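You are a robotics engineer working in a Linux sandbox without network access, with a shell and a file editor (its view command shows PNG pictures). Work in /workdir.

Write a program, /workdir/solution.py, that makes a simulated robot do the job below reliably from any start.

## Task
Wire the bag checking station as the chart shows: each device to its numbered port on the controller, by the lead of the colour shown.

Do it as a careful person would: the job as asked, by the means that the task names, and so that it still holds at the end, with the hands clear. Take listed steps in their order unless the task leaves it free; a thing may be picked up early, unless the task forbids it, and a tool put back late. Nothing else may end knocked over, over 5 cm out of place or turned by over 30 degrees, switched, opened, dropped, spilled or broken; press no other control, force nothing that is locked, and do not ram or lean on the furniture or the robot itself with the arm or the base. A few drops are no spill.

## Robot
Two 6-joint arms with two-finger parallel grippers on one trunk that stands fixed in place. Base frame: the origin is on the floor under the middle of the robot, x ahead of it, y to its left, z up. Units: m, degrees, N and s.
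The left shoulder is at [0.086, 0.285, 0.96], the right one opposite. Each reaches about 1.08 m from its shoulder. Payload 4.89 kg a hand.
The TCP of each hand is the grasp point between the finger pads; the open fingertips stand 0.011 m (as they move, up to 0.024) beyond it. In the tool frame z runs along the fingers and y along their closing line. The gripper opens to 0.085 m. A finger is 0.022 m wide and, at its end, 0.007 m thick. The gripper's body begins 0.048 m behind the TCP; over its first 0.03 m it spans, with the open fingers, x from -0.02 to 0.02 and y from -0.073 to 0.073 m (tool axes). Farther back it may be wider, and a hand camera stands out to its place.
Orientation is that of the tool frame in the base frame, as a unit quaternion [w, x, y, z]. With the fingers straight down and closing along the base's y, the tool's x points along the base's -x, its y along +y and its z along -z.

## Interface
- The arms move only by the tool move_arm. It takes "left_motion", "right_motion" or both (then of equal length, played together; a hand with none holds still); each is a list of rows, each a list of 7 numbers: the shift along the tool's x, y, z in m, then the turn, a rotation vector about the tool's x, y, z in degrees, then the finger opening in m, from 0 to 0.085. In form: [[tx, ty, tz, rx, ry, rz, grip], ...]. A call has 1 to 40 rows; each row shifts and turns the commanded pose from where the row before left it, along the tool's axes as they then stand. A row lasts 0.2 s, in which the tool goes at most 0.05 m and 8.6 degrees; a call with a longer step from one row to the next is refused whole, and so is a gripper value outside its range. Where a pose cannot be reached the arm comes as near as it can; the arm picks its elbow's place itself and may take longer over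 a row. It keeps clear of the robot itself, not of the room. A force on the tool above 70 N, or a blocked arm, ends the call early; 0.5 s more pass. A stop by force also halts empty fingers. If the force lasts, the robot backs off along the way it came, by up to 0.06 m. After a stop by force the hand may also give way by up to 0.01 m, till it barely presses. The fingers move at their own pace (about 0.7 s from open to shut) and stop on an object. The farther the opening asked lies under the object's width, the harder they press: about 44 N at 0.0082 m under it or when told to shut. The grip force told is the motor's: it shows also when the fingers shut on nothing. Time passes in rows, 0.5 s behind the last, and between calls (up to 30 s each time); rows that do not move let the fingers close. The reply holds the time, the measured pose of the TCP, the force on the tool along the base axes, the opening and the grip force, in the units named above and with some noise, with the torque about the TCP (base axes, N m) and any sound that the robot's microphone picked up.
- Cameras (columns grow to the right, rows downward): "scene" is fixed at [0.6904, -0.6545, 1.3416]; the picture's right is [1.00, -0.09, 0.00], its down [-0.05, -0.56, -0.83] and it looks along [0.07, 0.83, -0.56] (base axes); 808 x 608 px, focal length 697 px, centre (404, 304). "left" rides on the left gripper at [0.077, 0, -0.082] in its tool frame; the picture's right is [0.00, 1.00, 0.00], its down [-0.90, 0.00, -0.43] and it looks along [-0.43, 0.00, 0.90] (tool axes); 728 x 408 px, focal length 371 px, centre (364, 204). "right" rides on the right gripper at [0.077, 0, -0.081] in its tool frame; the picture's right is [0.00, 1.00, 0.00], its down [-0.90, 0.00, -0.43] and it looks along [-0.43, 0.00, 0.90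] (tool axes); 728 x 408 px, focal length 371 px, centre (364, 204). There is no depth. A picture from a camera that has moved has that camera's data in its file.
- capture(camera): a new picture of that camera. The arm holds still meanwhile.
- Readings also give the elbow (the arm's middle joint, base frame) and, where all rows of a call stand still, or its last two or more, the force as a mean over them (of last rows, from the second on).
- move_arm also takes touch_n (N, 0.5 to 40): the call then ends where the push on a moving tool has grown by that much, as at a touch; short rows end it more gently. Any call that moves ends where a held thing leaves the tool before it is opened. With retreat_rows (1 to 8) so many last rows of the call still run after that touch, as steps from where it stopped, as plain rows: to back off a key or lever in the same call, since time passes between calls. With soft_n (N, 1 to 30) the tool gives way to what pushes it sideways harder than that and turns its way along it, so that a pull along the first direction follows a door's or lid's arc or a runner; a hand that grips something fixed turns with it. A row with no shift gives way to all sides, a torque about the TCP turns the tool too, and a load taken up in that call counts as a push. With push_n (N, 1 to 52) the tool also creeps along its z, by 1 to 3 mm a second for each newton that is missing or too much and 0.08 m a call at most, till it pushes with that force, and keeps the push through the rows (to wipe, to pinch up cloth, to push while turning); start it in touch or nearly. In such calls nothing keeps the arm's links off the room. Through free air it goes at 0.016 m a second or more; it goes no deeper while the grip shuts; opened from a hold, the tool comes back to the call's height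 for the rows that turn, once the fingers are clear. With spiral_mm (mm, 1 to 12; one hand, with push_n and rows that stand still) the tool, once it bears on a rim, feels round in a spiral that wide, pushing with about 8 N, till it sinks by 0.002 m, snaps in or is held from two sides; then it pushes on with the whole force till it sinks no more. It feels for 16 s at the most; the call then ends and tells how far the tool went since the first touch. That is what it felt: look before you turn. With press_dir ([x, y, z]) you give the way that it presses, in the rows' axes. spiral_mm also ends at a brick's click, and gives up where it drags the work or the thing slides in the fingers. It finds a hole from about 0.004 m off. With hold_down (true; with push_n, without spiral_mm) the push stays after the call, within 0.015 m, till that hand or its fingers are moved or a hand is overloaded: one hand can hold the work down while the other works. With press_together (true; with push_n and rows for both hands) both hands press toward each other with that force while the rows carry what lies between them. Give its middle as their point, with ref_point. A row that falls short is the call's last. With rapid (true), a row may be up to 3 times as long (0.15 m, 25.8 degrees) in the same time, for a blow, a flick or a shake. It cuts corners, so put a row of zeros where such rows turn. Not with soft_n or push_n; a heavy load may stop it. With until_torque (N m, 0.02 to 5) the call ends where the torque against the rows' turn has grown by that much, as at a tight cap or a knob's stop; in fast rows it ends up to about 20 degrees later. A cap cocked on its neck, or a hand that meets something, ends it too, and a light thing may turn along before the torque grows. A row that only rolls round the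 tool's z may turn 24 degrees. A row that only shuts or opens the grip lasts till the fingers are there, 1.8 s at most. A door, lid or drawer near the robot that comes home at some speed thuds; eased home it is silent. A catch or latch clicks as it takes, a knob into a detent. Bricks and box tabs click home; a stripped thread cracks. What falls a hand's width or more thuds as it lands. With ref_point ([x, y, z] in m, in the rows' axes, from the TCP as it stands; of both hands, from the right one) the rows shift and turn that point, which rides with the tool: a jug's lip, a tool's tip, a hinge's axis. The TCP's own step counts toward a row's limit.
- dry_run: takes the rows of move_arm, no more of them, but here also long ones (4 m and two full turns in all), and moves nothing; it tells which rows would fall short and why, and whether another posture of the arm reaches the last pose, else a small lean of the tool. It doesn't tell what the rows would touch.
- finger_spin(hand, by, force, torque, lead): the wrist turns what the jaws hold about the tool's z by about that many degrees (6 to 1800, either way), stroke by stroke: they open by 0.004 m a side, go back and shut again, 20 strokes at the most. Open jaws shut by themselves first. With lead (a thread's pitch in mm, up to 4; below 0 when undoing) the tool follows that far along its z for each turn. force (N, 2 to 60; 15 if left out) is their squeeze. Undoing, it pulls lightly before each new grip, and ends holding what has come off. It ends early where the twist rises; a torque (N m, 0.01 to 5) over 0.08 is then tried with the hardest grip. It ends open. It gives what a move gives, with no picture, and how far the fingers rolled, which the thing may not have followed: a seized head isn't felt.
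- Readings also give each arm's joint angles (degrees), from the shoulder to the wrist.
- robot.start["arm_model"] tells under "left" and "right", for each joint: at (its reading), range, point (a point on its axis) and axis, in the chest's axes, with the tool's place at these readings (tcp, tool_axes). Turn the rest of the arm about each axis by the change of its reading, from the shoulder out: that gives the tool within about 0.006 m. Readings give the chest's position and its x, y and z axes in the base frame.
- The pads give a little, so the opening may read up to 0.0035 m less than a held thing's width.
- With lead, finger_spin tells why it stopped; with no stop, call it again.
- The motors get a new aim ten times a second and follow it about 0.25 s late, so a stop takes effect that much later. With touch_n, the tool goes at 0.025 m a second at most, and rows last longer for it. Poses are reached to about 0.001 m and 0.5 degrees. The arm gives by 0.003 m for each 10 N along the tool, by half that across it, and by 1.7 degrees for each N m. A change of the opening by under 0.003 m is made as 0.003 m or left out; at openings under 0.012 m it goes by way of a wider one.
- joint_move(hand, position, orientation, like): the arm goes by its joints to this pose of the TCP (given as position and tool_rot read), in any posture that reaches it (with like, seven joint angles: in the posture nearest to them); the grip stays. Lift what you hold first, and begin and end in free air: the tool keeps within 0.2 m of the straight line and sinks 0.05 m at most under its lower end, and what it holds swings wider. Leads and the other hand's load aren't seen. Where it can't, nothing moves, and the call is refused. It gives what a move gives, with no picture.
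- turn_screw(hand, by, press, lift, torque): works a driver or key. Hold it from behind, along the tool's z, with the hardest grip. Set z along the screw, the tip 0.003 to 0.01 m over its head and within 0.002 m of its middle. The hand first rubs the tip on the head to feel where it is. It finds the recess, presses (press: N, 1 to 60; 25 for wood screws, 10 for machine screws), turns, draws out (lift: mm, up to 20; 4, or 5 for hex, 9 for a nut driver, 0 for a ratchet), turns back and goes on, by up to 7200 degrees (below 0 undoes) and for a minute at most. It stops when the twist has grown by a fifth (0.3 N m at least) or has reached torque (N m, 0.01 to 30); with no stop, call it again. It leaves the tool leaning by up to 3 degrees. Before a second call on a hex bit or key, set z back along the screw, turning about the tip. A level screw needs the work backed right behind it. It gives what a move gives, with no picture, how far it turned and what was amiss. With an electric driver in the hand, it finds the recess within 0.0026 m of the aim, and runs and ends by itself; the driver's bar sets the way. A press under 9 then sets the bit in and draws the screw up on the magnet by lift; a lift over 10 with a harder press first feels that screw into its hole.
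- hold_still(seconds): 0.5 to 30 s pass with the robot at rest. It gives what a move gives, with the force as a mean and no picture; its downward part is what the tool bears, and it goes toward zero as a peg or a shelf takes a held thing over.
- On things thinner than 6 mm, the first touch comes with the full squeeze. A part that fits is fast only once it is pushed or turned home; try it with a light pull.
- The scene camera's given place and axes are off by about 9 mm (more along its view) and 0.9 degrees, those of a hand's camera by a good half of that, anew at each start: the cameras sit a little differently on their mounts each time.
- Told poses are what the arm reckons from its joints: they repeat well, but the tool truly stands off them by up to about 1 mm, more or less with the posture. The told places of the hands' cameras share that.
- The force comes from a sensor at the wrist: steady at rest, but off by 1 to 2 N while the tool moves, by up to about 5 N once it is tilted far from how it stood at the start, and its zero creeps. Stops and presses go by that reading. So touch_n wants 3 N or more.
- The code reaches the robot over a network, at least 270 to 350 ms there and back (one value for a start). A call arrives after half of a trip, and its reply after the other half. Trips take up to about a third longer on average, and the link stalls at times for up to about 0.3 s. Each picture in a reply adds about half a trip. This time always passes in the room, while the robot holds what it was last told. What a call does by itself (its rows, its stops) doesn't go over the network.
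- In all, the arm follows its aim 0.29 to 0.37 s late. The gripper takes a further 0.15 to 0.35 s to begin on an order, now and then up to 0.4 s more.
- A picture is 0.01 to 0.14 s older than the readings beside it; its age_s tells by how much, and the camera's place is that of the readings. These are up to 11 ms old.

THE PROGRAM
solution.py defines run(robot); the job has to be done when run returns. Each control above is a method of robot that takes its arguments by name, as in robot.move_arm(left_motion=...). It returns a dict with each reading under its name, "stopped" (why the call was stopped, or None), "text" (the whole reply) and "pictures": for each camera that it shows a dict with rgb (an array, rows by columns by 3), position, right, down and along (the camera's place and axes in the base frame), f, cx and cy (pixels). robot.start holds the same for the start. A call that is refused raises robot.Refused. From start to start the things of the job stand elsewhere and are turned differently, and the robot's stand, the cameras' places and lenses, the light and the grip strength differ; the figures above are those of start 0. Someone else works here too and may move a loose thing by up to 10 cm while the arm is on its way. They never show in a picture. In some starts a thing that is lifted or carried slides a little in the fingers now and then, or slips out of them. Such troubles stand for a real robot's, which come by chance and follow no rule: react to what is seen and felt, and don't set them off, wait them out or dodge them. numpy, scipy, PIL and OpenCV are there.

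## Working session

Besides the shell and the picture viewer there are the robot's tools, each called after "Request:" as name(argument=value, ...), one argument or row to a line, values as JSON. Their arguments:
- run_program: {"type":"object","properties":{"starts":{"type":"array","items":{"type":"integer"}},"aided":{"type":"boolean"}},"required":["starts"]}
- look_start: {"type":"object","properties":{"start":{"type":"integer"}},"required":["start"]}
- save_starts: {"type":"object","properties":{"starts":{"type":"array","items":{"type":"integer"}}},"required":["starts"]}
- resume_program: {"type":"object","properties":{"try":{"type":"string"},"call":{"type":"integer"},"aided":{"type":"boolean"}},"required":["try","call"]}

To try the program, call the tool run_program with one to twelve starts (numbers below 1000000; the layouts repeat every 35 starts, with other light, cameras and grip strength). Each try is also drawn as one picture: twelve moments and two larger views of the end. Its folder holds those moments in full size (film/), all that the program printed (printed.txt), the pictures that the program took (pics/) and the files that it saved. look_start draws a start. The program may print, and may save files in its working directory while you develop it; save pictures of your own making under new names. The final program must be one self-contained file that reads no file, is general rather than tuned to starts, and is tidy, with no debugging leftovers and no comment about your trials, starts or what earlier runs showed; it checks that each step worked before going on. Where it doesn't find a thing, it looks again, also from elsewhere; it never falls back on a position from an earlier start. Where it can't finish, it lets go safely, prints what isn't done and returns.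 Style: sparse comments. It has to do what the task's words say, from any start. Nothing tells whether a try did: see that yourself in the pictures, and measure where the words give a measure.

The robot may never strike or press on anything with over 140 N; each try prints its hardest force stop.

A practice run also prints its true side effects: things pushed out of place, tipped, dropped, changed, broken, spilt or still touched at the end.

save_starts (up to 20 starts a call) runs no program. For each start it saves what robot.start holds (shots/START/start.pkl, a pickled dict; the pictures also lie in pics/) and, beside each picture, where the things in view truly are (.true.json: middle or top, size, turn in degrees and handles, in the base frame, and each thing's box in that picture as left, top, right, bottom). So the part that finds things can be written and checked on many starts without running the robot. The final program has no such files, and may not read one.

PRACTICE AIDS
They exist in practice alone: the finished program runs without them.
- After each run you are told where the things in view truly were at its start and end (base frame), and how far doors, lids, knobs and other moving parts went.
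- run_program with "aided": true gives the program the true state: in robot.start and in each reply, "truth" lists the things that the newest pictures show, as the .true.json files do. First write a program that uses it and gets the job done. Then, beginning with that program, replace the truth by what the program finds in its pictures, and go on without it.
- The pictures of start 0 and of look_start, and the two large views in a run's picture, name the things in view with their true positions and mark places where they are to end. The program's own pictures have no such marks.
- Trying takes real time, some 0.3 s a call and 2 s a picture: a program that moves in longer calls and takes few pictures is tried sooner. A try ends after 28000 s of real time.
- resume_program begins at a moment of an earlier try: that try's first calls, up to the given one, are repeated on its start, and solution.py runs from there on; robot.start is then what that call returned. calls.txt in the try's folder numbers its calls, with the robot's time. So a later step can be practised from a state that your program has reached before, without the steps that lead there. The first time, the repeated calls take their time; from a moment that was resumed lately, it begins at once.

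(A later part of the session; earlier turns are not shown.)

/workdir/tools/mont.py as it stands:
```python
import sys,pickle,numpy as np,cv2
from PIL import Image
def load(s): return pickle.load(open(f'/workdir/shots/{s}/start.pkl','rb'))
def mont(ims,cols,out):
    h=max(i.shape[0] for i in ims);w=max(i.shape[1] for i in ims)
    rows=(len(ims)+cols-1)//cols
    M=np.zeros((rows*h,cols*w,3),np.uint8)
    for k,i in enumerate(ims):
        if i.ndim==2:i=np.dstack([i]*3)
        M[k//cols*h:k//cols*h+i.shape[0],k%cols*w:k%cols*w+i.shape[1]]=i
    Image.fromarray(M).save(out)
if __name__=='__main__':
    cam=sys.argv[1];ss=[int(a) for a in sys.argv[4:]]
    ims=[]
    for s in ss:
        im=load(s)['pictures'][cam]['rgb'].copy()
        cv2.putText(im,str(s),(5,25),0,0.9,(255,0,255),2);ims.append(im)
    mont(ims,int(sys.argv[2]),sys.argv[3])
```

```bash
cd /workdir; cat src/40_plan.py src/50_arms.py
```

```text
# ---------------------------------------------------------------- planning

TILT = 20.0
# How far behind the front each tier of the station begins, and its height.
TIERS = ((0.0, 0.09), (0.008, 0.145), (0.022, 0.17))


@cache
def hand_points(opening):
    """Points all over the hand, in tool axes."""
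    parts = finger_parts(opening) + [box_corners((-0.038, 0.038), (-0.03, 0.03), (-0.07, -0.15)),
                                     box_corners((-0.02, 0.02), (-0.045, 0.045), (-0.07, -0.15)),
                                     box_corners((-0.062, -0.03), (-0.022, 0.022), (-0.076, -0.125)),
                                     box_corners((0.055, 0.1), (-0.03, 0.03), (-0.065, -0.115))]
    points = np.vstack([np.linspace(a, b, 6) for part in parts for a, b in combinations(part, 2)])
    return points[np.unique(np.round(points / 0.004), axis=0, return_index=True)[1]]


@dataclass
class Bench:
    front: Front
    table: float
    ports: list

    def at(self, along, gap, height):
        return self.front.at(along, self.table + height) - gap * self.front.inward

    def room(self, pose, opening):
        """How far the hand in this pose stays from the boxes and from the plugs in them."""
        points = pose[0] + hand_points(round(opening, 3)) @ pose[1].T
        gap, height = self.front.gap(points), points[:, 2] - self.table
        rooms = [np.hypot(np.maximum(gap + back, 0), np.maximum(height - top, 0)).min() for back, top in TIERS]
        for port in self.ports:
            if port.seated:
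                aside = np.hypot(self.front.along(points) - self.front.along(port.place), points[:, 2] - port.place[2])
                rooms.append(np.hypot(np.maximum(aside - 0.009, 0), np.maximum(gap - 0.035, 0)).min())
        return min(rooms)

    def seat(self, port, colour):
        """The plug as it sits when it is home."""
        middle = port.place - self.front.inward * MODELS[port.shape].length / 2
        return Plug(colour, port.shape, np.r_[middle, self.front.heading, 0, 0])


def any_lead(view):
    if "any lead" not in view.kept:
        view.kept["any lead"] = np.max([colour_mask(view, colour) for colour in HUES], 0)
    return view.kept["any lead"]


class Clutter:
    """Tells where cords and plugs may be, leaving out the given pieces."""

    def __init__(self, views, place, left_out=(), colours=HUES, margin=0.0015):
        self.maps = []
        for view in views:
            scale = magnification(view, place)
            leads = np.max([colour_mask(view, colour) for colour in colours], 0) & ~cover(view, left_out, 0.002 * scale)
            bare = view.clear() & ~cv2.dilate(any_lead(view), disc(margin * scale))
            self.maps.append((view, cv2.dilate(leads, disc(margin * scale)), bare))

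    def taken(self, points):
        shown, ruled_out = np.zeros((2, len(points)), bool)
        for view, leads, bare in self.maps:
            pixels = view.pixels(points)
            shown |= sample(leads, pixels) > 0.5
            ruled_out |= sample(bare, pixels) > 0.5
        return shown & ~ruled_out


@dataclass
class Grasp:
    """point is where the middle between the fingertips goes."""
    point: np.ndarray
    heading: float
    tilt: float
    opening: float
    crowding: float = 0.0

    def pose(self, back=0.0):
        axes = tool_axes(self.heading, self.tilt)
        return self.point - axes[:, 2] * (fingertip(self.opening) + back), axes

    def swept(self, left, right):
        """Points that the fingers pass as they come down and shut on a thing reaching this far to each side."""
        outer = self.opening / 2 + 0.007
        across = np.r_[np.arange(-outer, -right, 0.0015), np.arange(outer, left, -0.0015)]
        local = box_corners(np.linspace(-0.011, 0.011, 9), across, np.arange(0, -0.045, -0.002))
        return self.point + local @ self.pose()[1].T


def plug_grasps(bench, plug):
    """Ways to take a plug so that it can be pushed in, for which the hand has room; the widest first."""
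    axes = turn("z", plug.heading)
    for spare, shift in ((0.008, 0), (0.006, 0), (0.006, 0.003), (0.006, -0.003), (0.004, 0), (0.004, 0.0015), (0.004, -0.0015)):
        grasp = Grasp(plug.place + axes @ [-0.002, shift, -0.002], plug.heading, TILT, plug.model.width + 2 * spare)
        if min(bench.room(grasp.pose(back), grasp.opening) for back in (0.0, 0.03)) > 0.004:
            yield grasp, shift


def plan_grasp(bench, views, plug):
    """The least crowded way to take the plug, if there is room for one."""
    clutter, half = Clutter(views, plug.place, plug_parts(plug)[:2]), plug.model.width / 2
    over = plug.points(box_corners(np.arange(-0.012, 0.027, 0.002), (-0.002, 0.002), (0.006, 0.009, 0.012)))
    grasps = []
    for grasp, shift in plug_grasps(bench, plug):
        points = np.vstack([grasp.swept(half - shift + 0.002, half + shift + 0.002), over])
        grasp.crowding = clutter.taken(points).sum()
        grasps.append(grasp)
    return min(grasps, key=lambda grasp: max(grasp.crowding, 3), default=None)


def trace_cord(views, plug, table):
    """Points along the plug's cord, 5 mm apart, as it would lie on the table."""
    view = views[0]
    level = cv2.GaussianBlur(evidence(view, plug.colour), (0, 0), 1.0)
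    start = view.pixels(plug.points([-plug.model.length / 2 - 0.011, 0, 0]))
    points, heading, unseen = [view.on_plane(start, UP * (table + 0.002), UP)], plug.heading + 180, 0
    bends = np.arange(-48.0, 49.0, 4.0)
    ways = np.array([toward(bend) for bend in bends])
    while len(points) < 160 and unseen < 5:
        ahead = points[-1] + np.multiply.outer([0.003, 0.005, 0.007, 0.009, 0.012], ways @ turn("z", heading).T)
        levels = sample(level, view.pixels(ahead))
        best = np.argmax(gaussian_filter1d(levels.mean(0), 1.5) - 0.15 * (bends / 48) ** 2)
        if levels[:, best].mean() < -0.2:
            break
        unseen = unseen + 1 if levels[1, best] < 0.1 else 0
        heading += bends[best]
        points.append(ahead[1, best])
    return np.array(points[:len(points) - unseen])


def cord_grasps(bench, views, plug, cord):
    """Free places to pinch the cord, each with the length of cord up to the plug."""
    for k in range(4, len(cord) - 2):
        stretch = cord[k - 2:k + 3]
        if any(sample(evidence(view, plug.colour), view.pixels(stretch)).mean() < -0.1 for view in views):
            continue
        along = heading_of(stretch[-1] - stretch[0])
        for tilt, heading in product((0.0, 15.0), sorted((along, wrap(along + 180)), key=abs)):
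            point = cord[k] + 0.011 * (toward(heading) * 0.6 * (tilt > 0) + UP * np.sin(np.radians(tilt))) - 0.0015 * UP
            grasp = Grasp(point, heading, tilt, 0.016)
            if abs(heading) < 125 and bench.room(grasp.pose(), grasp.opening) > 0.006:
                own = [point + box_corners(*[(-0.003, 0.003)] * 3) for point in cord[max(0, k - 8):k + 9]]
                grasp.crowding = Clutter(views, cord[k], own, margin=0.001).taken(grasp.swept(0.003, 0.003)).sum()
                yield grasp, 0.005 * k
                break


def trail(plug, start, end, length):
    """The plug as it would lie after its cord, held at this length, was drawn from start to end."""
    back = plug.model.length / 2 + 0.011
    middle, rear = plug.place.copy(), plug.points([-back, 0, 0])
    for hand in np.linspace(start, end, 20):
        pull = (hand - rear) * [1, 1, 0]
        rear = rear + pull * max(0.0, 1 - length / np.linalg.norm(pull))
        middle = rear + (middle - rear) * back / np.linalg.norm(middle - rear)
    return Plug(plug.colour, plug.shape, np.r_[middle, heading_of(middle - rear), 0, 0])


def plan_drags(bench, views, plug, anchor=None):
    """Ways to draw a plug by its cord to where it can be taken, the best first.

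    anchor is the port that holds the lead's other end, and a length that the lead is sure to have."""
    cord = trace_cord(views, plug, bench.table)
    pinches = sorted(cord_grasps(bench, views, plug, cord), key=lambda item: item[1] + 0.004 * min(item[0].crowding, 100))
    others = Clutter(views, plug.place, colours=[colour for colour in HUES if colour != plug.colour], margin=0.004)
    everything = Clutter(views, plug.place, plug_parts(plug), margin=0.004)
    around = box_corners(np.arange(-0.02, 0.031, 0.005), np.arange(-0.025, 0.026, 0.005), (-0.005,))
    first, last = (bench.front.along(bench.ports[k].place) for k in (0, -1))
    drags, tried = [], []
    for pinch, length in pinches:
        if len(tried) == 3 or any(abs(length - other) < 0.03 for other in tried):
            continue
        tried.append(length)
        lift = np.clip(0.4 * length, 0.012, 0.09)
        for heading, pull in product(np.arange(-180, 180, 15.0), (0.04, 0.07, 0.1)):
            end = cord[0] + toward(heading) * (length + pull)
            if not (0.08 < bench.front.gap(end) < 0.27 and first - 0.08 < bench.front.along(end) < last + 0.08):
                continue
            if anchor and np.linalg.norm(end - anchor[0]) > max(anchor[1] - length, np.linalg.norm(pinch.point - anchor[0])):
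                continue
            landed = trail(plug, pinch.point, end, length)
            axes = tool_axes(landed.heading, TILT)
            room = bench.room((landed.place + 0.02 * UP - 0.01 * toward(landed.heading), axes), 0.03)
            spin = wrap(heading_of(end - landed.place) - heading_of(pinch.point - cord[0]))
            cost = (length + 0.004 * min(pinch.crowding, 100) + 0.5 * np.linalg.norm(end - pinch.point)
                    + 15 * max(0.0, 0.03 - room) + 0.004 * max(0.0, abs(landed.heading) - 100)
                    + 8 * max(0.0, bench.front.gap(landed.place) - 0.23)
                    + 1.0 * others.taken(landed.points(around)).mean() + 0.5 * everything.taken(landed.points(around)).mean()
                    + 5 * max(0.0, 0.04 - np.linalg.norm(landed.place - plug.place)))
            drags.append((cost, pinch, lift, Grasp(end * [1, 1, 0] + pinch.point * UP, np.clip(pinch.heading + spin, -125, 125),
                                                   pinch.tilt, pinch.opening), landed))
    return [drag[1:] for drag in sorted(drags, key=lambda drag: drag[0])]

# ---------------------------------------------------------------- moving

def steps_between(start, goal, step):
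    """Poses on the straight way from one pose to another, the goal last."""
    spin = Rotation.from_matrix(start[1].T @ goal[1]).as_rotvec()
    count = max(1, int(np.ceil(max(np.linalg.norm(goal[0] - start[0]) / step, np.degrees(np.linalg.norm(spin)) / 7.5))))
    return [(start[0] + (goal[0] - start[0]) * part, start[1] @ Rotation.from_rotvec(spin * part).as_matrix())
            for part in np.arange(1, count + 1) / count]


class Arms:
    def __init__(self, robot):
        self.robot, self.reading, self.heard = robot, robot.start, []
        self.openings = dict.fromkeys(HANDS, 0.085)
        self.mounts = {hand: np.zeros(6) for hand in HANDS}

    def pose(self, hand):
        turned = Rotation.from_quat(np.roll(self.reading[f"{hand}_tool_rot"], -1))
        return np.array(self.reading[f"{hand}_position"]), turned.as_matrix()

    def width(self, hand):
        return self.reading[f"{hand}_gripper_width"]

    def path(self, hand, way, step=0.04):
        poses = [self.pose(hand)]
        for goal in way:
            poses += steps_between(poses[-1], goal, step)
        return poses

    def rows(self, hand, way, step=0.04):
        poses = self.path(hand, way, step)
        return [np.r_[(b[0] - a[0]) @ a[1], Rotation.from_matrix(a[1].T @ b[1]).as_rotvec(degrees=True),
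                      self.openings[hand]].tolist() for a, b in zip(poses, poses[1:])]

    def play(self, motions, **options):
        """Runs rows for one hand or both; tells whether they were stopped."""
        count = max(map(len, motions.values()))
        motions = {f"{hand}_motion": rows + [[0.0] * 6 + rows[-1][6:]] * (count - len(rows)) for hand, rows in motions.items()}
        for first in range(0, count, 40):
            self.reading = self.robot.move_arm(**{name: rows[first:first + 40] for name, rows in motions.items()}, **options)
            self.heard.append(str(self.reading.get("heard", "")))
            if self.reading["stopped"]:
                return True
        return False

    def miss(self, hand, goal):
        """How far the fingertips are from where this pose has them."""
        place, axes = self.pose(hand)
        return np.linalg.norm(place - goal[0]) + 0.05 * Rotation.from_matrix(axes.T @ goal[1]).magnitude()

    def go(self, ways, within=0.006, step=0.04, **options):
        """Takes each hand along its poses, through free air."""
        for _ in range(3):
            if self.play({hand: self.rows(hand, way, step) for hand, way in ways.items()}, **options):
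                raise Trouble("a move was stopped: " + self.reading["stopped"])
            ways = {hand: way[-1:] for hand, way in ways.items() if self.miss(hand, way[-1]) > within}
            if not ways:
                return
        if any(self.miss(hand, way[-1]) > within + 0.003 for hand, way in ways.items()):
            raise Trouble("a pose was not reached")

    def feel(self, hand, shift, force=3.5, step=0.002):
        """Creeps on till a touch; tells whether there was one."""
        place, axes = self.pose(hand)
        return self.play({hand: self.rows(hand, [(place + shift, axes)], step)}, touch_n=force)

    def clicked(self):
        return any("snap" in sound or "click" in sound for sound in self.heard)

    def grip(self, hand, opening):
        self.openings[hand] = opening
        self.play({hand: [[0.0] * 6 + [opening]] * 2})

    def reaches(self, hand, way):
        reply = self.robot.dry_run(**{f"{hand}_motion": self.rows(hand, way, 0.2)[:40]})
        return reply

    def look(self, hand):
        picture = self.robot.capture(camera=hand)["pictures"][hand]
        return View(picture, hand, self.mounts, self.pose(hand), self.width(hand))
```

```bash
cd /workdir; cat src/60_job.py; cat dev/hook.py tools/build.sh tools/load.py
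```

```text
# ---------------------------------------------------------------- the job

@dataclass(eq=False)
class Lead:
    colour: str
    number: int
    ports: list
    hand: str
    tries: int = 0

    @property
    def shape(self):
        return self.ports[0].shape

    @property
    def open_ports(self):
        return [port for port in self.ports if not port.seated]


class Job:
    def __init__(self, robot):
        self.arms = Arms(robot)
        self.homes = {hand: self.arms.pose(hand) for hand in HANDS}
        self.benches, self.seen, self.ports, self.leads = {}, {}, [], []
        self.views = {hand: [] for hand in HANDS}

    # -------- getting to know the station

    def look_with_both(self, poses):
        self.arms.go({hand: [pose] for hand, pose in zip(HANDS, poses)}, within=0.02)
        views = [self.arms.look(hand) for hand in HANDS]
        for view in views:
            self.views[view.hand].append(view)
        return views

    def find_front(self):
        points = []
        for ahead, tilt in ((0.73, 30), (0.68, 35), (0.78, 40)):
            pairs = [self.look_with_both([(np.array([ahead, y + shift, 0.96]), tool_axes(0, tilt)) for y in (0.3, -0.04)])
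                     for shift in (0.07, -0.03)]
            points += [stereo_points(*pair) for pair in zip(*pairs)]
            with suppress(Trouble):
                return upright_plane(np.vstack(points))
        raise Trouble("the fronts of the boxes were not found")

    def survey_from(self, front, stands):
        for along, gap, height, heading, tilt in stands:
            places = [front.at(front.along(np.array([front.point[0], y, 0])) + along, front.point[2] + height) - gap * front.inward
                      for y in (0.3, -0.04)]
            self.look_with_both([(place, tool_axes(front.heading + heading, tilt)) for place in places])

    def survey(self):
        front = self.find_front()
        self.survey_from(front, [(0, 0.09, 0.13, 0, 0), (0.02, 0.095, 0.08, -30, 25), (0.07, 0.095, 0.055, 0, 30),
                                 (-0.05, 0.095, 0.055, 0, 30), (-0.02, 0.095, 0.08, 30, 25)])
        fronts = {hand: calibrate(self.views[hand], front) for hand in HANDS}
        for more in ([(-0.12, 0.1, 0.07, 0, 30), (0.12, 0.1, 0.07, 0, 30)], [(-0.2, 0.12, 0.07, 0, 35), (0.2, 0.12, 0.07, 0, 35)], []):
            self.ports = merged([find_ports(self.views[hand], fronts[hand]) for hand in HANDS], front)
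            if sorted(port.on_controller for port in self.ports) == [False] * 4 + [True] * 4:
                break
            self.survey_from(front, more)
        else:
            raise Trouble("the eight ports were not all found")
        table = np.median([port.place[2] for port in self.ports]) - 0.04
        self.benches = {hand: Bench(fronts[hand], table, self.ports) for hand in HANDS}
        self.arms.go({hand: [self.rest(hand)] for hand in HANDS}, within=0.02)
        self.read_wiring()
        for hand in HANDS:
            self.touch_table(hand)

    def rest(self, hand):
        return np.array([0.55, 0.45 if hand == "left" else -0.35, 1.02]), tool_axes(0, 0)

    def read_wiring(self):
        bench = self.benches["left"]
        sockets = [port for port in self.ports if port.on_controller]
        devices = [port for port in self.ports if not port.on_controller]
        labels = [[shape for hand in HANDS for shape in device_label(self.views[hand], self.benches[hand].front, port)]
                  for port in devices]
        middle = bench.front.along(np.mean([port.place for port in sockets], 0))
        for along, gap, height, tilt in ((0, 0.11, 0.25, 55), (0.04, 0.07, 0.25, 60), (-0.06, 0.16, 0.28, 60), (0.08, 0.16, 0.26, 65)):
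            self.travel("left", (bench.at(middle + along, gap, height), tool_axes(bench.front.heading, tilt)))
            with suppress(Trouble):
                chart = read_chart(self.arms.look("left"))
                match = np.array([[likeness(words, label) * (socket.shape == device.shape) for device, label in zip(devices, labels)]
                                  for (_, words), socket in zip(chart, sockets)])
                rows, columns = linear_sum_assignment(-match)
                if np.sort(match[rows, columns])[1] > 0.6 and match[rows, columns].min() > 0:
                    for row, column in zip(rows, columns):
                        hand = "left" if bench.front.along(devices[column].place) < middle else "right"
                        self.leads.append(Lead(chart[row][0], row + 1, [sockets[row], devices[column]], hand))
                    return
        raise Trouble("the chart could not be read")

    def touch_table(self, hand):
        bench, views = self.benches[hand], self.overview(hand)
        self.seen[hand] = views
        around = box_corners(np.arange(-0.03, 0.031, 0.004), np.arange(-0.03, 0.031, 0.004), (0.0, 0.01))
        middle = bench.front.along(self.arms.pose(hand)[0])
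        spots = [bench.at(middle + along, gap, 0.0) for gap in (0.15, 0.12, 0.18, 0.09, 0.21)
                 for along in sorted(np.arange(-0.2, 0.21, 0.02), key=abs)]
        clutter = Clutter(views, spots[0], margin=0.004)
        spot = min(spots, key=lambda spot: clutter.taken(spot + around).sum())
        self.travel(hand, Grasp(spot + 0.015 * UP, 0, 0, self.arms.openings[hand]).pose())
        if not self.arms.feel(hand, -0.035 * UP):
            raise Trouble("the table was not felt")
        bench.table = self.arms.pose(hand)[0][2] - fingertip(self.arms.width(hand))
        self.rise(hand)

    # -------- moving about

    def rise(self, hand):
        """Straight back out along the fingers, then up clear of the station."""
        bench, (place, axes) = self.benches[hand], self.arms.pose(hand)
        if place[2] < bench.table + 0.15:
            back = place - 0.05 * axes[:, 2]
            high = bench.at(bench.front.along(back), max(bench.front.gap(back), 0.07), max(0.17, back[2] - bench.table))
            self.arms.go({hand: [(back, axes), (high, axes)]}, within=0.02)

    def travel(self, hand, goal, within=0.006):
        """Takes the empty hand to a pose from above, the other hand out of its way."""
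        other = HANDS[hand == "left"]
        if self.arms.miss(other, self.rest(other)) > 0.03:
            self.rise(other)
            self.arms.go({other: [self.rest(other)]}, within=0.02)
        self.rise(hand)
        bench, way = self.benches[hand], [goal]
        if goal[0][2] < bench.table + 0.15:
            way.insert(0, (bench.at(bench.front.along(goal[0]), max(bench.front.gap(goal[0]), 0.07), 0.17), goal[1]))
        self.guarded(hand, way, within=within)

    def guarded(self, hand, way, **options):
        if min(self.benches[hand].room(pose, self.arms.openings[hand]) for pose in self.arms.path(hand, way, 0.01)[1:]) <= 0:
            raise Trouble("the hand has no room for its way")
        self.arms.go({hand: way}, **options)

    def overview(self, hand, shift=0.0):
        bench = self.benches[hand]
        first, last = (bench.front.along(self.ports[k].place) for k in (0, -1))
        middle = first + (last - first) * (0.22 if hand == "left" else 0.78) + shift
        inward = 1 if hand == "left" else -1
        self.rise(hand)
        self.arms.openings[hand], views = 0.085, []
        for along, gap, height, tilt in ((0.1, 0.15, 0.19, 9), (0.0, 0.16, 0.33, -8), (0.11, 0.15, 0.2, -20)):
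            self.travel(hand, (bench.at(middle + along * inward, gap, height), tool_axes(bench.front.heading, tilt)), within=0.03)
            views.append(self.arms.look(hand))
        return [views[1], views[0], views[2]]

    # -------- one plug

    def loose_plugs(self, hand, views, lead):
        bench = self.benches[hand]
        seated = [bench.seat(port, lead.colour) for port in lead.ports if port.seated]
        return find_plugs(views, lead.colour, lead.shape, bench.table, bench.front, seated)

    def come_down(self, hand, grasp):
        """Lowers the open fingers along themselves till they are just off the table."""
        bench = self.benches[hand]
        self.arms.openings[hand] = grasp.opening
        self.guarded(hand, [grasp.pose(0.022)], within=0.0008)
        touched = self.arms.feel(hand, 0.027 * grasp.pose()[1][:, 2], step=0.003)
        place, axes = self.arms.pose(hand)
        lowest = (place + axes[:, 2] * fingertip(grasp.opening))[2] - 0.011 * abs(axes[2, 0]) - bench.table
        return touched, lowest

    def pick(self, hand, views, plug, grasp):
        bench = self.benches[hand]
        self.arms.openings[hand] = 0.04
        self.travel(hand, grasp.pose(0.045))
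        near = self.arms.look(hand)
        again = look_again(near, plug, bench)
        if np.linalg.norm(again.place - plug.place) > 0.008:
            raise Trouble("the plug has moved")
        plug, grasp = again, plan_grasp(bench, [*views, near], again)
        if grasp is None:
            raise Trouble("there is no room to take the plug")
        touched, lowest = self.come_down(hand, grasp)
        if lowest > 0.006:
            raise Trouble("the fingers came down on something")
        place, axes = self.arms.pose(hand)
        if touched:
            self.arms.go({hand: [(place + 0.001 * UP, axes)]})
        self.arms.grip(hand, 0.0)
        if not self.holds(hand, plug):
            raise Trouble("the fingers did not get the plug")
        place, axes = self.arms.pose(hand)
        return (plug.place - place) @ axes * [1, 0, 1]

    def holds(self, hand, plug):
        return -0.003 < self.arms.width(hand) - plug.model.width < 0.0015

    def carry(self, hand, plug, held, port):
        bench, (place, axes) = self.benches[hand], self.arms.pose(hand)
        ahead = tool_axes(bench.front.heading, TILT)
        standoff = bench.seat(port, plug.colour).place - bench.front.inward * (plug.model.tip + 0.018) - ahead @ held
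        way = [(place + 0.02 * UP, axes),
               (bench.at(bench.front.along(place), max(bench.front.gap(place), 0.1), 0.1), axes),
               (bench.at(bench.front.along(standoff), 0.09, 0.1), ahead), (standoff, ahead)]
        self.guarded(hand, way, within=0.002, touch_n=9)
        if not self.holds(hand, plug):
            raise Trouble("the plug slipped out of the fingers")

    def insert(self, hand, plug, held, port):
        bench = self.benches[hand]
        for _ in range(3):
            view, (place, axes) = self.arms.look(hand), self.arms.pose(hand)
            seen = fit_held(view, plug, held)
            hole = sight_port(view, bench.front, port)
            level = turn("z", bench.front.heading) @ turn("y", seen.pose[4]) @ turn("z", -bench.front.heading)
            square = turn("z", wrap(bench.front.heading - heading_of(-axes[:, 0]))) @ level @ axes
            held = (seen.place - place) @ axes
            tip = (seen.tip() - place) @ axes
            before = (hole - 0.004 * bench.front.inward - square @ tip, square)
            self.guarded(hand, [before], within=0.0006)
            self.arms.heard.clear()
            if self.arms.feel(hand, 0.008 * bench.front.inward, force=12, step=0.001):
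                self.arms.play({hand: [[0.0] * 7] * 3}, push_n=10, spiral_mm=4, press_dir=(bench.front.inward @ square).tolist())
            place, axes = self.arms.pose(hand)
            depth = (place + axes @ tip - hole) @ bench.front.inward
            for push in (plug.model.tip - depth + 0.003, 0.003, 0.003):
                if not self.arms.clicked():
                    self.arms.feel(hand, push * bench.front.inward, force=38, step=0.003)
            place, axes = self.arms.pose(hand)
            depth = (place + axes @ tip - hole) @ bench.front.inward
            if self.arms.clicked():
                port.seated = plug.colour
                return
            self.arms.go({hand: [(place - (depth + 0.018) * bench.front.inward, axes)]}, step=0.005)
            if not self.holds(hand, plug):
                raise Trouble("the plug slipped out of the fingers")
        raise Trouble("the plug did not click in")

    def let_go(self, hand):
        """Sets down whatever the hand holds and comes away."""
        if self.arms.openings[hand] == 0 and self.arms.width(hand) > 0.0008 and hand in self.benches:
            bench, (place, axes) = self.benches[hand], self.arms.pose(hand)
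            if place[2] > bench.table + 0.035:
                out = bench.at(bench.front.along(place), np.clip(bench.front.gap(place), 0.11, 0.22), place[2] - bench.table)
                with suppress(Trouble):
                    self.arms.go({hand: [(out, axes)]}, touch_n=9)
                self.arms.feel(hand, (bench.table + 0.029 - place[2]) * UP, step=0.005)
        self.release(hand)

    def release(self, hand):
        if self.arms.openings[hand] == 0:
            self.arms.grip(hand, self.arms.width(hand) + 0.012)
        self.rise(hand)

    def drag(self, hand, views, plug, pinch, lift, end):
        """Draws a plug into the open by its cord."""
        self.arms.openings[hand] = 0.04
        self.travel(hand, pinch.pose(0.04))
        shift = cord_offset(self.arms.look(hand), plug.colour, pinch, self.benches[hand].table)
        pinch.point = pinch.point + shift
        touched, lowest = self.come_down(hand, pinch)
        place, axes = self.arms.pose(hand)
        self.arms.grip(hand, 0.0)
        if not 0.0008 < self.arms.width(hand) < 0.0055:
            raise Trouble("the fingers did not get the cord")
        goal, turned = end.pose()
        out = place + (goal - place) * 0.25
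        self.guarded(hand, [(place + 0.01 * UP, axes), (out + lift * UP, axes), (goal + lift * UP, turned), (goal + 0.008 * UP, turned)],
                     within=0.02, touch_n=9)
        self.release(hand)

    def port_for(self, lead, plug, plugs):
        """The open port that leaves the lead uncrossed."""
        ports = sorted(lead.open_ports, key=lambda port: self.ports.index(port))
        others = [other for other in plugs if other is not plug]
        if others and (others[0].place - plug.place) @ toward(plug.heading + 90) > 0:
            return ports[-1]
        return ports[0]

    def step(self, lead):
        """Looks at a lead and does the next thing for it."""
        hand, bench = lead.hand, self.benches[lead.hand]
        views = self.overview(hand)
        plugs = self.loose_plugs(hand, views, lead)
        if not plugs:
            raise Trouble("no loose plug was seen")
        plugs.sort(key=lambda plug: bench.front.gap(plug.place))
        plug = plugs[0]
        grasp = plan_grasp(bench, views, plug)
        if grasp is None or grasp.crowding > 20:
            seated = [port.place for port in lead.ports if port.seated]
            anchor = (seated[0], np.linalg.norm(lead.ports[0].place - lead.ports[1].place) + 0.05) if seated else None
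            drags = plan_drags(bench, views, plug, anchor)
            if not drags:
                raise Trouble("no way to free the plug was found")
            pinch, lift, end, _ = drags[0]
            return self.drag(hand, views, plug, pinch, lift, end)
        port = self.port_for(lead, plug, plugs)
        held = self.pick(hand, views, plug, grasp)
        self.carry(hand, plug, held, port)
        self.insert(hand, plug, held, port)
        self.release(hand)

    def wire(self):
        def turn_of(lead):
            gaps = [self.benches[lead.hand].front.gap(plug.place) for plug in self.loose_plugs(lead.hand, self.seen[lead.hand], lead)]
            return min(gaps, default=1.0) + 0.2 * np.linalg.norm(lead.ports[0].place - lead.ports[1].place)

        for lead in sorted(self.leads, key=turn_of):
            while lead.open_ports and lead.tries < 6:
                lead.tries += 1
                try:
                    self.step(lead)
                except Trouble as trouble:
                    print(f"{lead.colour} lead: {trouble}")
                    self.let_go(lead.hand)

    def finish(self):
        for hand in self.benches:
            self.let_go(hand)
            self.arms.go({hand: [self.rest(hand)]}, within=0.03)


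def run(robot):
    job = Job(robot)
    try:
        job.survey()
        job.wire()
    except Trouble as trouble:
        print(f"Stopped: {trouble}")
    job.finish()
    for lead in job.leads:
        if lead.open_ports:
            print(f"Not done: the {lead.colour} lead")


# ---------------- development logging
import pickle, time as _time
class _Rec:
    def __init__(s, robot): s.r = robot; s.start = robot.start; s.Refused = robot.Refused; s.log = [('start', {}, s.strip(robot.start))]; s.n = 0
    def strip(s, r):
        r = dict(r)
        if r.get('pictures'): r['pictures'] = {c: {k: v for k, v in p.items() if k != 'rgb'} for c, p in r['pictures'].items()}
        return r
    def __getattr__(s, name):
        def call(**kw):
            r = getattr(s.r, name)(**kw); s.log.append((name, kw, s.strip(r))); _N[0] = len(s.log) - 1; _LAST[0] = r
            return r
        return call
_N = [0]; _LAST = [None]; _OUT = []
def _f(x):
    if isinstance(x, Plug): return f"{x.colour[0]}({x.pose[0]:.4f},{x.pose[1]:.4f},{x.pose[2]:.4f} h{x.pose[3]:.0f} p{x.pose[4]:.0f} r{x.pose[5]:.0f} f{x.fit:.2f})"
    if isinstance(x, Grasp): return f"G({x.point[0]:.3f},{x.point[1]:.3f} h{x.heading:.0f} t{x.tilt:.0f} w{x.opening:.3f} c{x.crowding})"
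    if isinstance(x, Port): return f"P({x.place[1]:.4f},{x.place[2]:.4f})"
    if isinstance(x, Lead): return x.colour
    if isinstance(x, (View, Bench, Front, Job, Arms)): return ''
    if isinstance(x, np.ndarray): return str(np.round(x, 4).tolist()) if x.size < 5 else f'[{len(x)}]'
    if isinstance(x, (list, tuple)): return ' '.join(filter(None, map(_f, x[:4])))
    if isinstance(x, float): return f'{x:.4f}'
    return str(x)
def _say(*a): _OUT.append(f'{_N[0]:3d} ' + ' '.join(map(str, a)))
def _spy(owner, name, args=False, result=True, pre=False, post=None):
    get = owner.get if isinstance(owner, dict) else lambda n: getattr(owner, n, None)
    f = get(name)
    if f is None: return
    def g(*a, **k):
        if pre: _say(name.upper(), _f([x for x in a if _f(x)]))
        try: r = f(*a, **k)
        except Trouble as e:
            if not getattr(e, 'said', 0): _say('  !!', name, e); e.said = 1
            raise
        if result: _say(' ', name, _f(a) if args else '', '->', _f(r[:1] if name == 'plan_drags' else r), post(*a) if post else '')
        return r
    owner.__setitem__(name, g) if isinstance(owner, dict) else setattr(owner, name, g)
_G = globals()
for _n in ('find_plugs', 'plan_grasp', 'plan_drags', 'look_again', 'fit_held', 'sight_port', 'cord_offset'): _spy(_G, _n)
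for _n in ('step', 'drag', 'pick', 'carry', 'insert', 'let_go', 'turn_over', 'review'): _spy(Job, _n, result=False, pre=True)
_spy(Job, 'come_down'); _spy(Job, 'touch_table', post=lambda s, h: s.benches[h].table)
_spy(Arms, 'grip', args=True, post=lambda s, h, o: (s.width(h), s.reading[h + '_gripper_force']))
_spy(Arms, 'feel', post=lambda s, h, *a: f"{s.pose(h)[0]} F{s.reading[h + '_wrist_force']}")
_play = Arms.play
def _p(s, m, **o):
    r = _play(s, m, **o); h = list(m)[0]
    if 'push_n' in o or s.reading.get('heard') or (r and o.get('touch_n', 99) > 5): _say('  play', {k: v for k, v in o.items() if k != 'press_dir'}, s.pose(h)[0], s.reading[h + '_wrist_force'], s.reading.get('heard'), (s.reading['stopped'] or '')[26:90])
    return r
Arms.play = _p
_wire = Job.wire
def _w(j):
    pickle.dump((j.arms.mounts, {h: (b.front.point, b.front.heading, b.table) for h, b in j.benches.items()}, [(p.place, p.shape, p.on_controller) for p in j.ports]), open('state.pkl', 'wb'))
    _say('LEADS', [(l.number, l.colour, _f(l.ports)) for l in j.leads]); _wire(j)
Job.wire = _w
_run = run
def run(robot):
    rec = _Rec(robot)
    try: _run(rec)
    finally:
        _say('END t', _LAST[0].get('t'), 'cpu', round(_time.process_time(), 1))
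        pickle.dump(rec.log, open('log.pkl', 'wb')); open('trace.txt', 'w').write('\n'.join(_OUT) + '\n')
#!/bin/bash
cd /workdir; cat src/*.py "$@" > solution.py; python -c "import ast;ast.parse(open('solution.py').read())"; python -m pyflakes solution.py 2>/dev/null | head; wc -l solution.py
import glob,pickle,sys,time
sys.path.insert(0,'/workdir/tools')
from mont import mont
import os
for f in sorted(glob.glob('/workdir/src/*.py')): exec(compile(open(f).read(),f,'exec'))
def survey(run):
    L=pickle.load(open(f'/workdir/runs/{run}/log.pkl','rb'));mounts={h:np.zeros(6) for h in HANDS};V={}
    for e in L:
        v=View(e['reply']['pictures'][e['cam']],e['cam'],mounts,e['pose'],.085);v.truth=e['reply'].get('truth');V[e['cam'],e['tag']]=v
    return V,mounts
np.set_printoptions(suppress=True,linewidth=160,precision=4)
def calibrated(s):
    V,M=survey(f'008_start{s}');m,fr=pickle.load(open('/workdir/view/cal.pkl','rb'))[s];M.update(m)
    return V,{h:Front(*fr[h]) for h in fr}

from PIL import Image
SH={'red':'round','yellow':'round','green':'square','blue':'square'}
class Run:
    def __init__(s,run):
        s.dir=f'/workdir/runs/{run}';s.log=pickle.load(open(s.dir+'/log.pkl','rb'));s.i=0;s.start=s.log[0][2];s.Refused=RuntimeError
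        s.files={int(os.path.basename(f)[:3]):f for f in glob.glob(s.dir+'/pics/*.png') if not os.path.basename(f).startswith('000')}
        caps=[i for i,e in enumerate(s.log) if e[0]=='capture'];s.files=dict(zip(caps,[s.files[k] for k in sorted(s.files)]))
    def reply(s,i):
        name,kw,r=s.log[i];r=dict(r)
        if name=='capture': r['pictures']={kw['camera']:dict(r['pictures'][kw['camera']],rgb=np.array(Image.open(s.files[i]).convert('RGB')))}
        return r
    def __getattr__(s,name):
        if name not in ('move_arm','capture','dry_run','hold_still','joint_move'): raise AttributeError(name)
        def call(**kw):
            s.i+=1;assert s.log[s.i][0]==name,(s.i,name,s.log[s.i][0]);return s.reply(s.i)
        return call
    def setup(s):
        f=s.dir+'/state.pkl'
        if not os.path.exists(f):
            j=Job(s);j.survey()
            pickle.dump((j.arms.mounts,{h:(b.front.point,b.front.heading,b.table) for h,b in j.benches.items()},[(p.place,p.shape,p.on_controller) for p in j.ports]),open(f,'wb'))
        s.mounts,B,P=pickle.load(open(f,'rb'));s.ports=[Port(*p) for p in P];s.benches={h:Bench(Front(*b[:2]),b[2],s.ports) for h,b in B.items()};return s
    def view(s,i):
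        h=s.log[i][1]['camera'];r=next(e[2] for e in s.log[i::-1] if h+'_position' in e[2] and e[0]!='dry_run')
        v=View(s.reply(i)['pictures'][h],h,s.mounts,(np.array(r[h+'_position']),Rotation.from_quat(np.roll(r[h+'_tool_rot'],-1)).as_matrix()),r[h+'_gripper_width']);v.truth=s.log[i][2].get('truth');v.n=i;return v
    def before(s,i,n=2): return [s.view(k) for k in [k for k in s.files if k<=i][-n:]]
def top(v,z=.742):
    return np.ascontiguousarray(v.flatten(v.rgb,np.array([.92,.65,z]),np.array([0,-.001,0]),np.array([-.001,0,0]),(1050,360)))
def px(p): p=np.asarray(p);return np.stack([(.65-p[...,1])*1e3,(.92-p[...,0])*1e3],-1).round().astype(np.int32)
def dplug(im,p,c): cv2.polylines(im,[cv2.convexHull(px(p.points(p.model.body)))],True,c,1);cv2.line(im,tuple(px(p.place)),tuple(px(p.tip())),c,1)
def dgrasp(im,g,c):
    R=g.pose()[1]
    for s in (-1,1): cv2.polylines(im,[cv2.convexHull(px(g.point+box_corners((-.011,.011),(s*g.opening/2,s*(g.opening/2+.007)),(0,))@R.T))],True,c,1)
def crop(im,h): return im[:,:680] if h=='left' else im[:,370:]
def label(im,t): im=np.ascontiguousarray(im);cv2.putText(im,t,(5,im.shape[0]-8),0,.55,(255,0,255),2);return im
```

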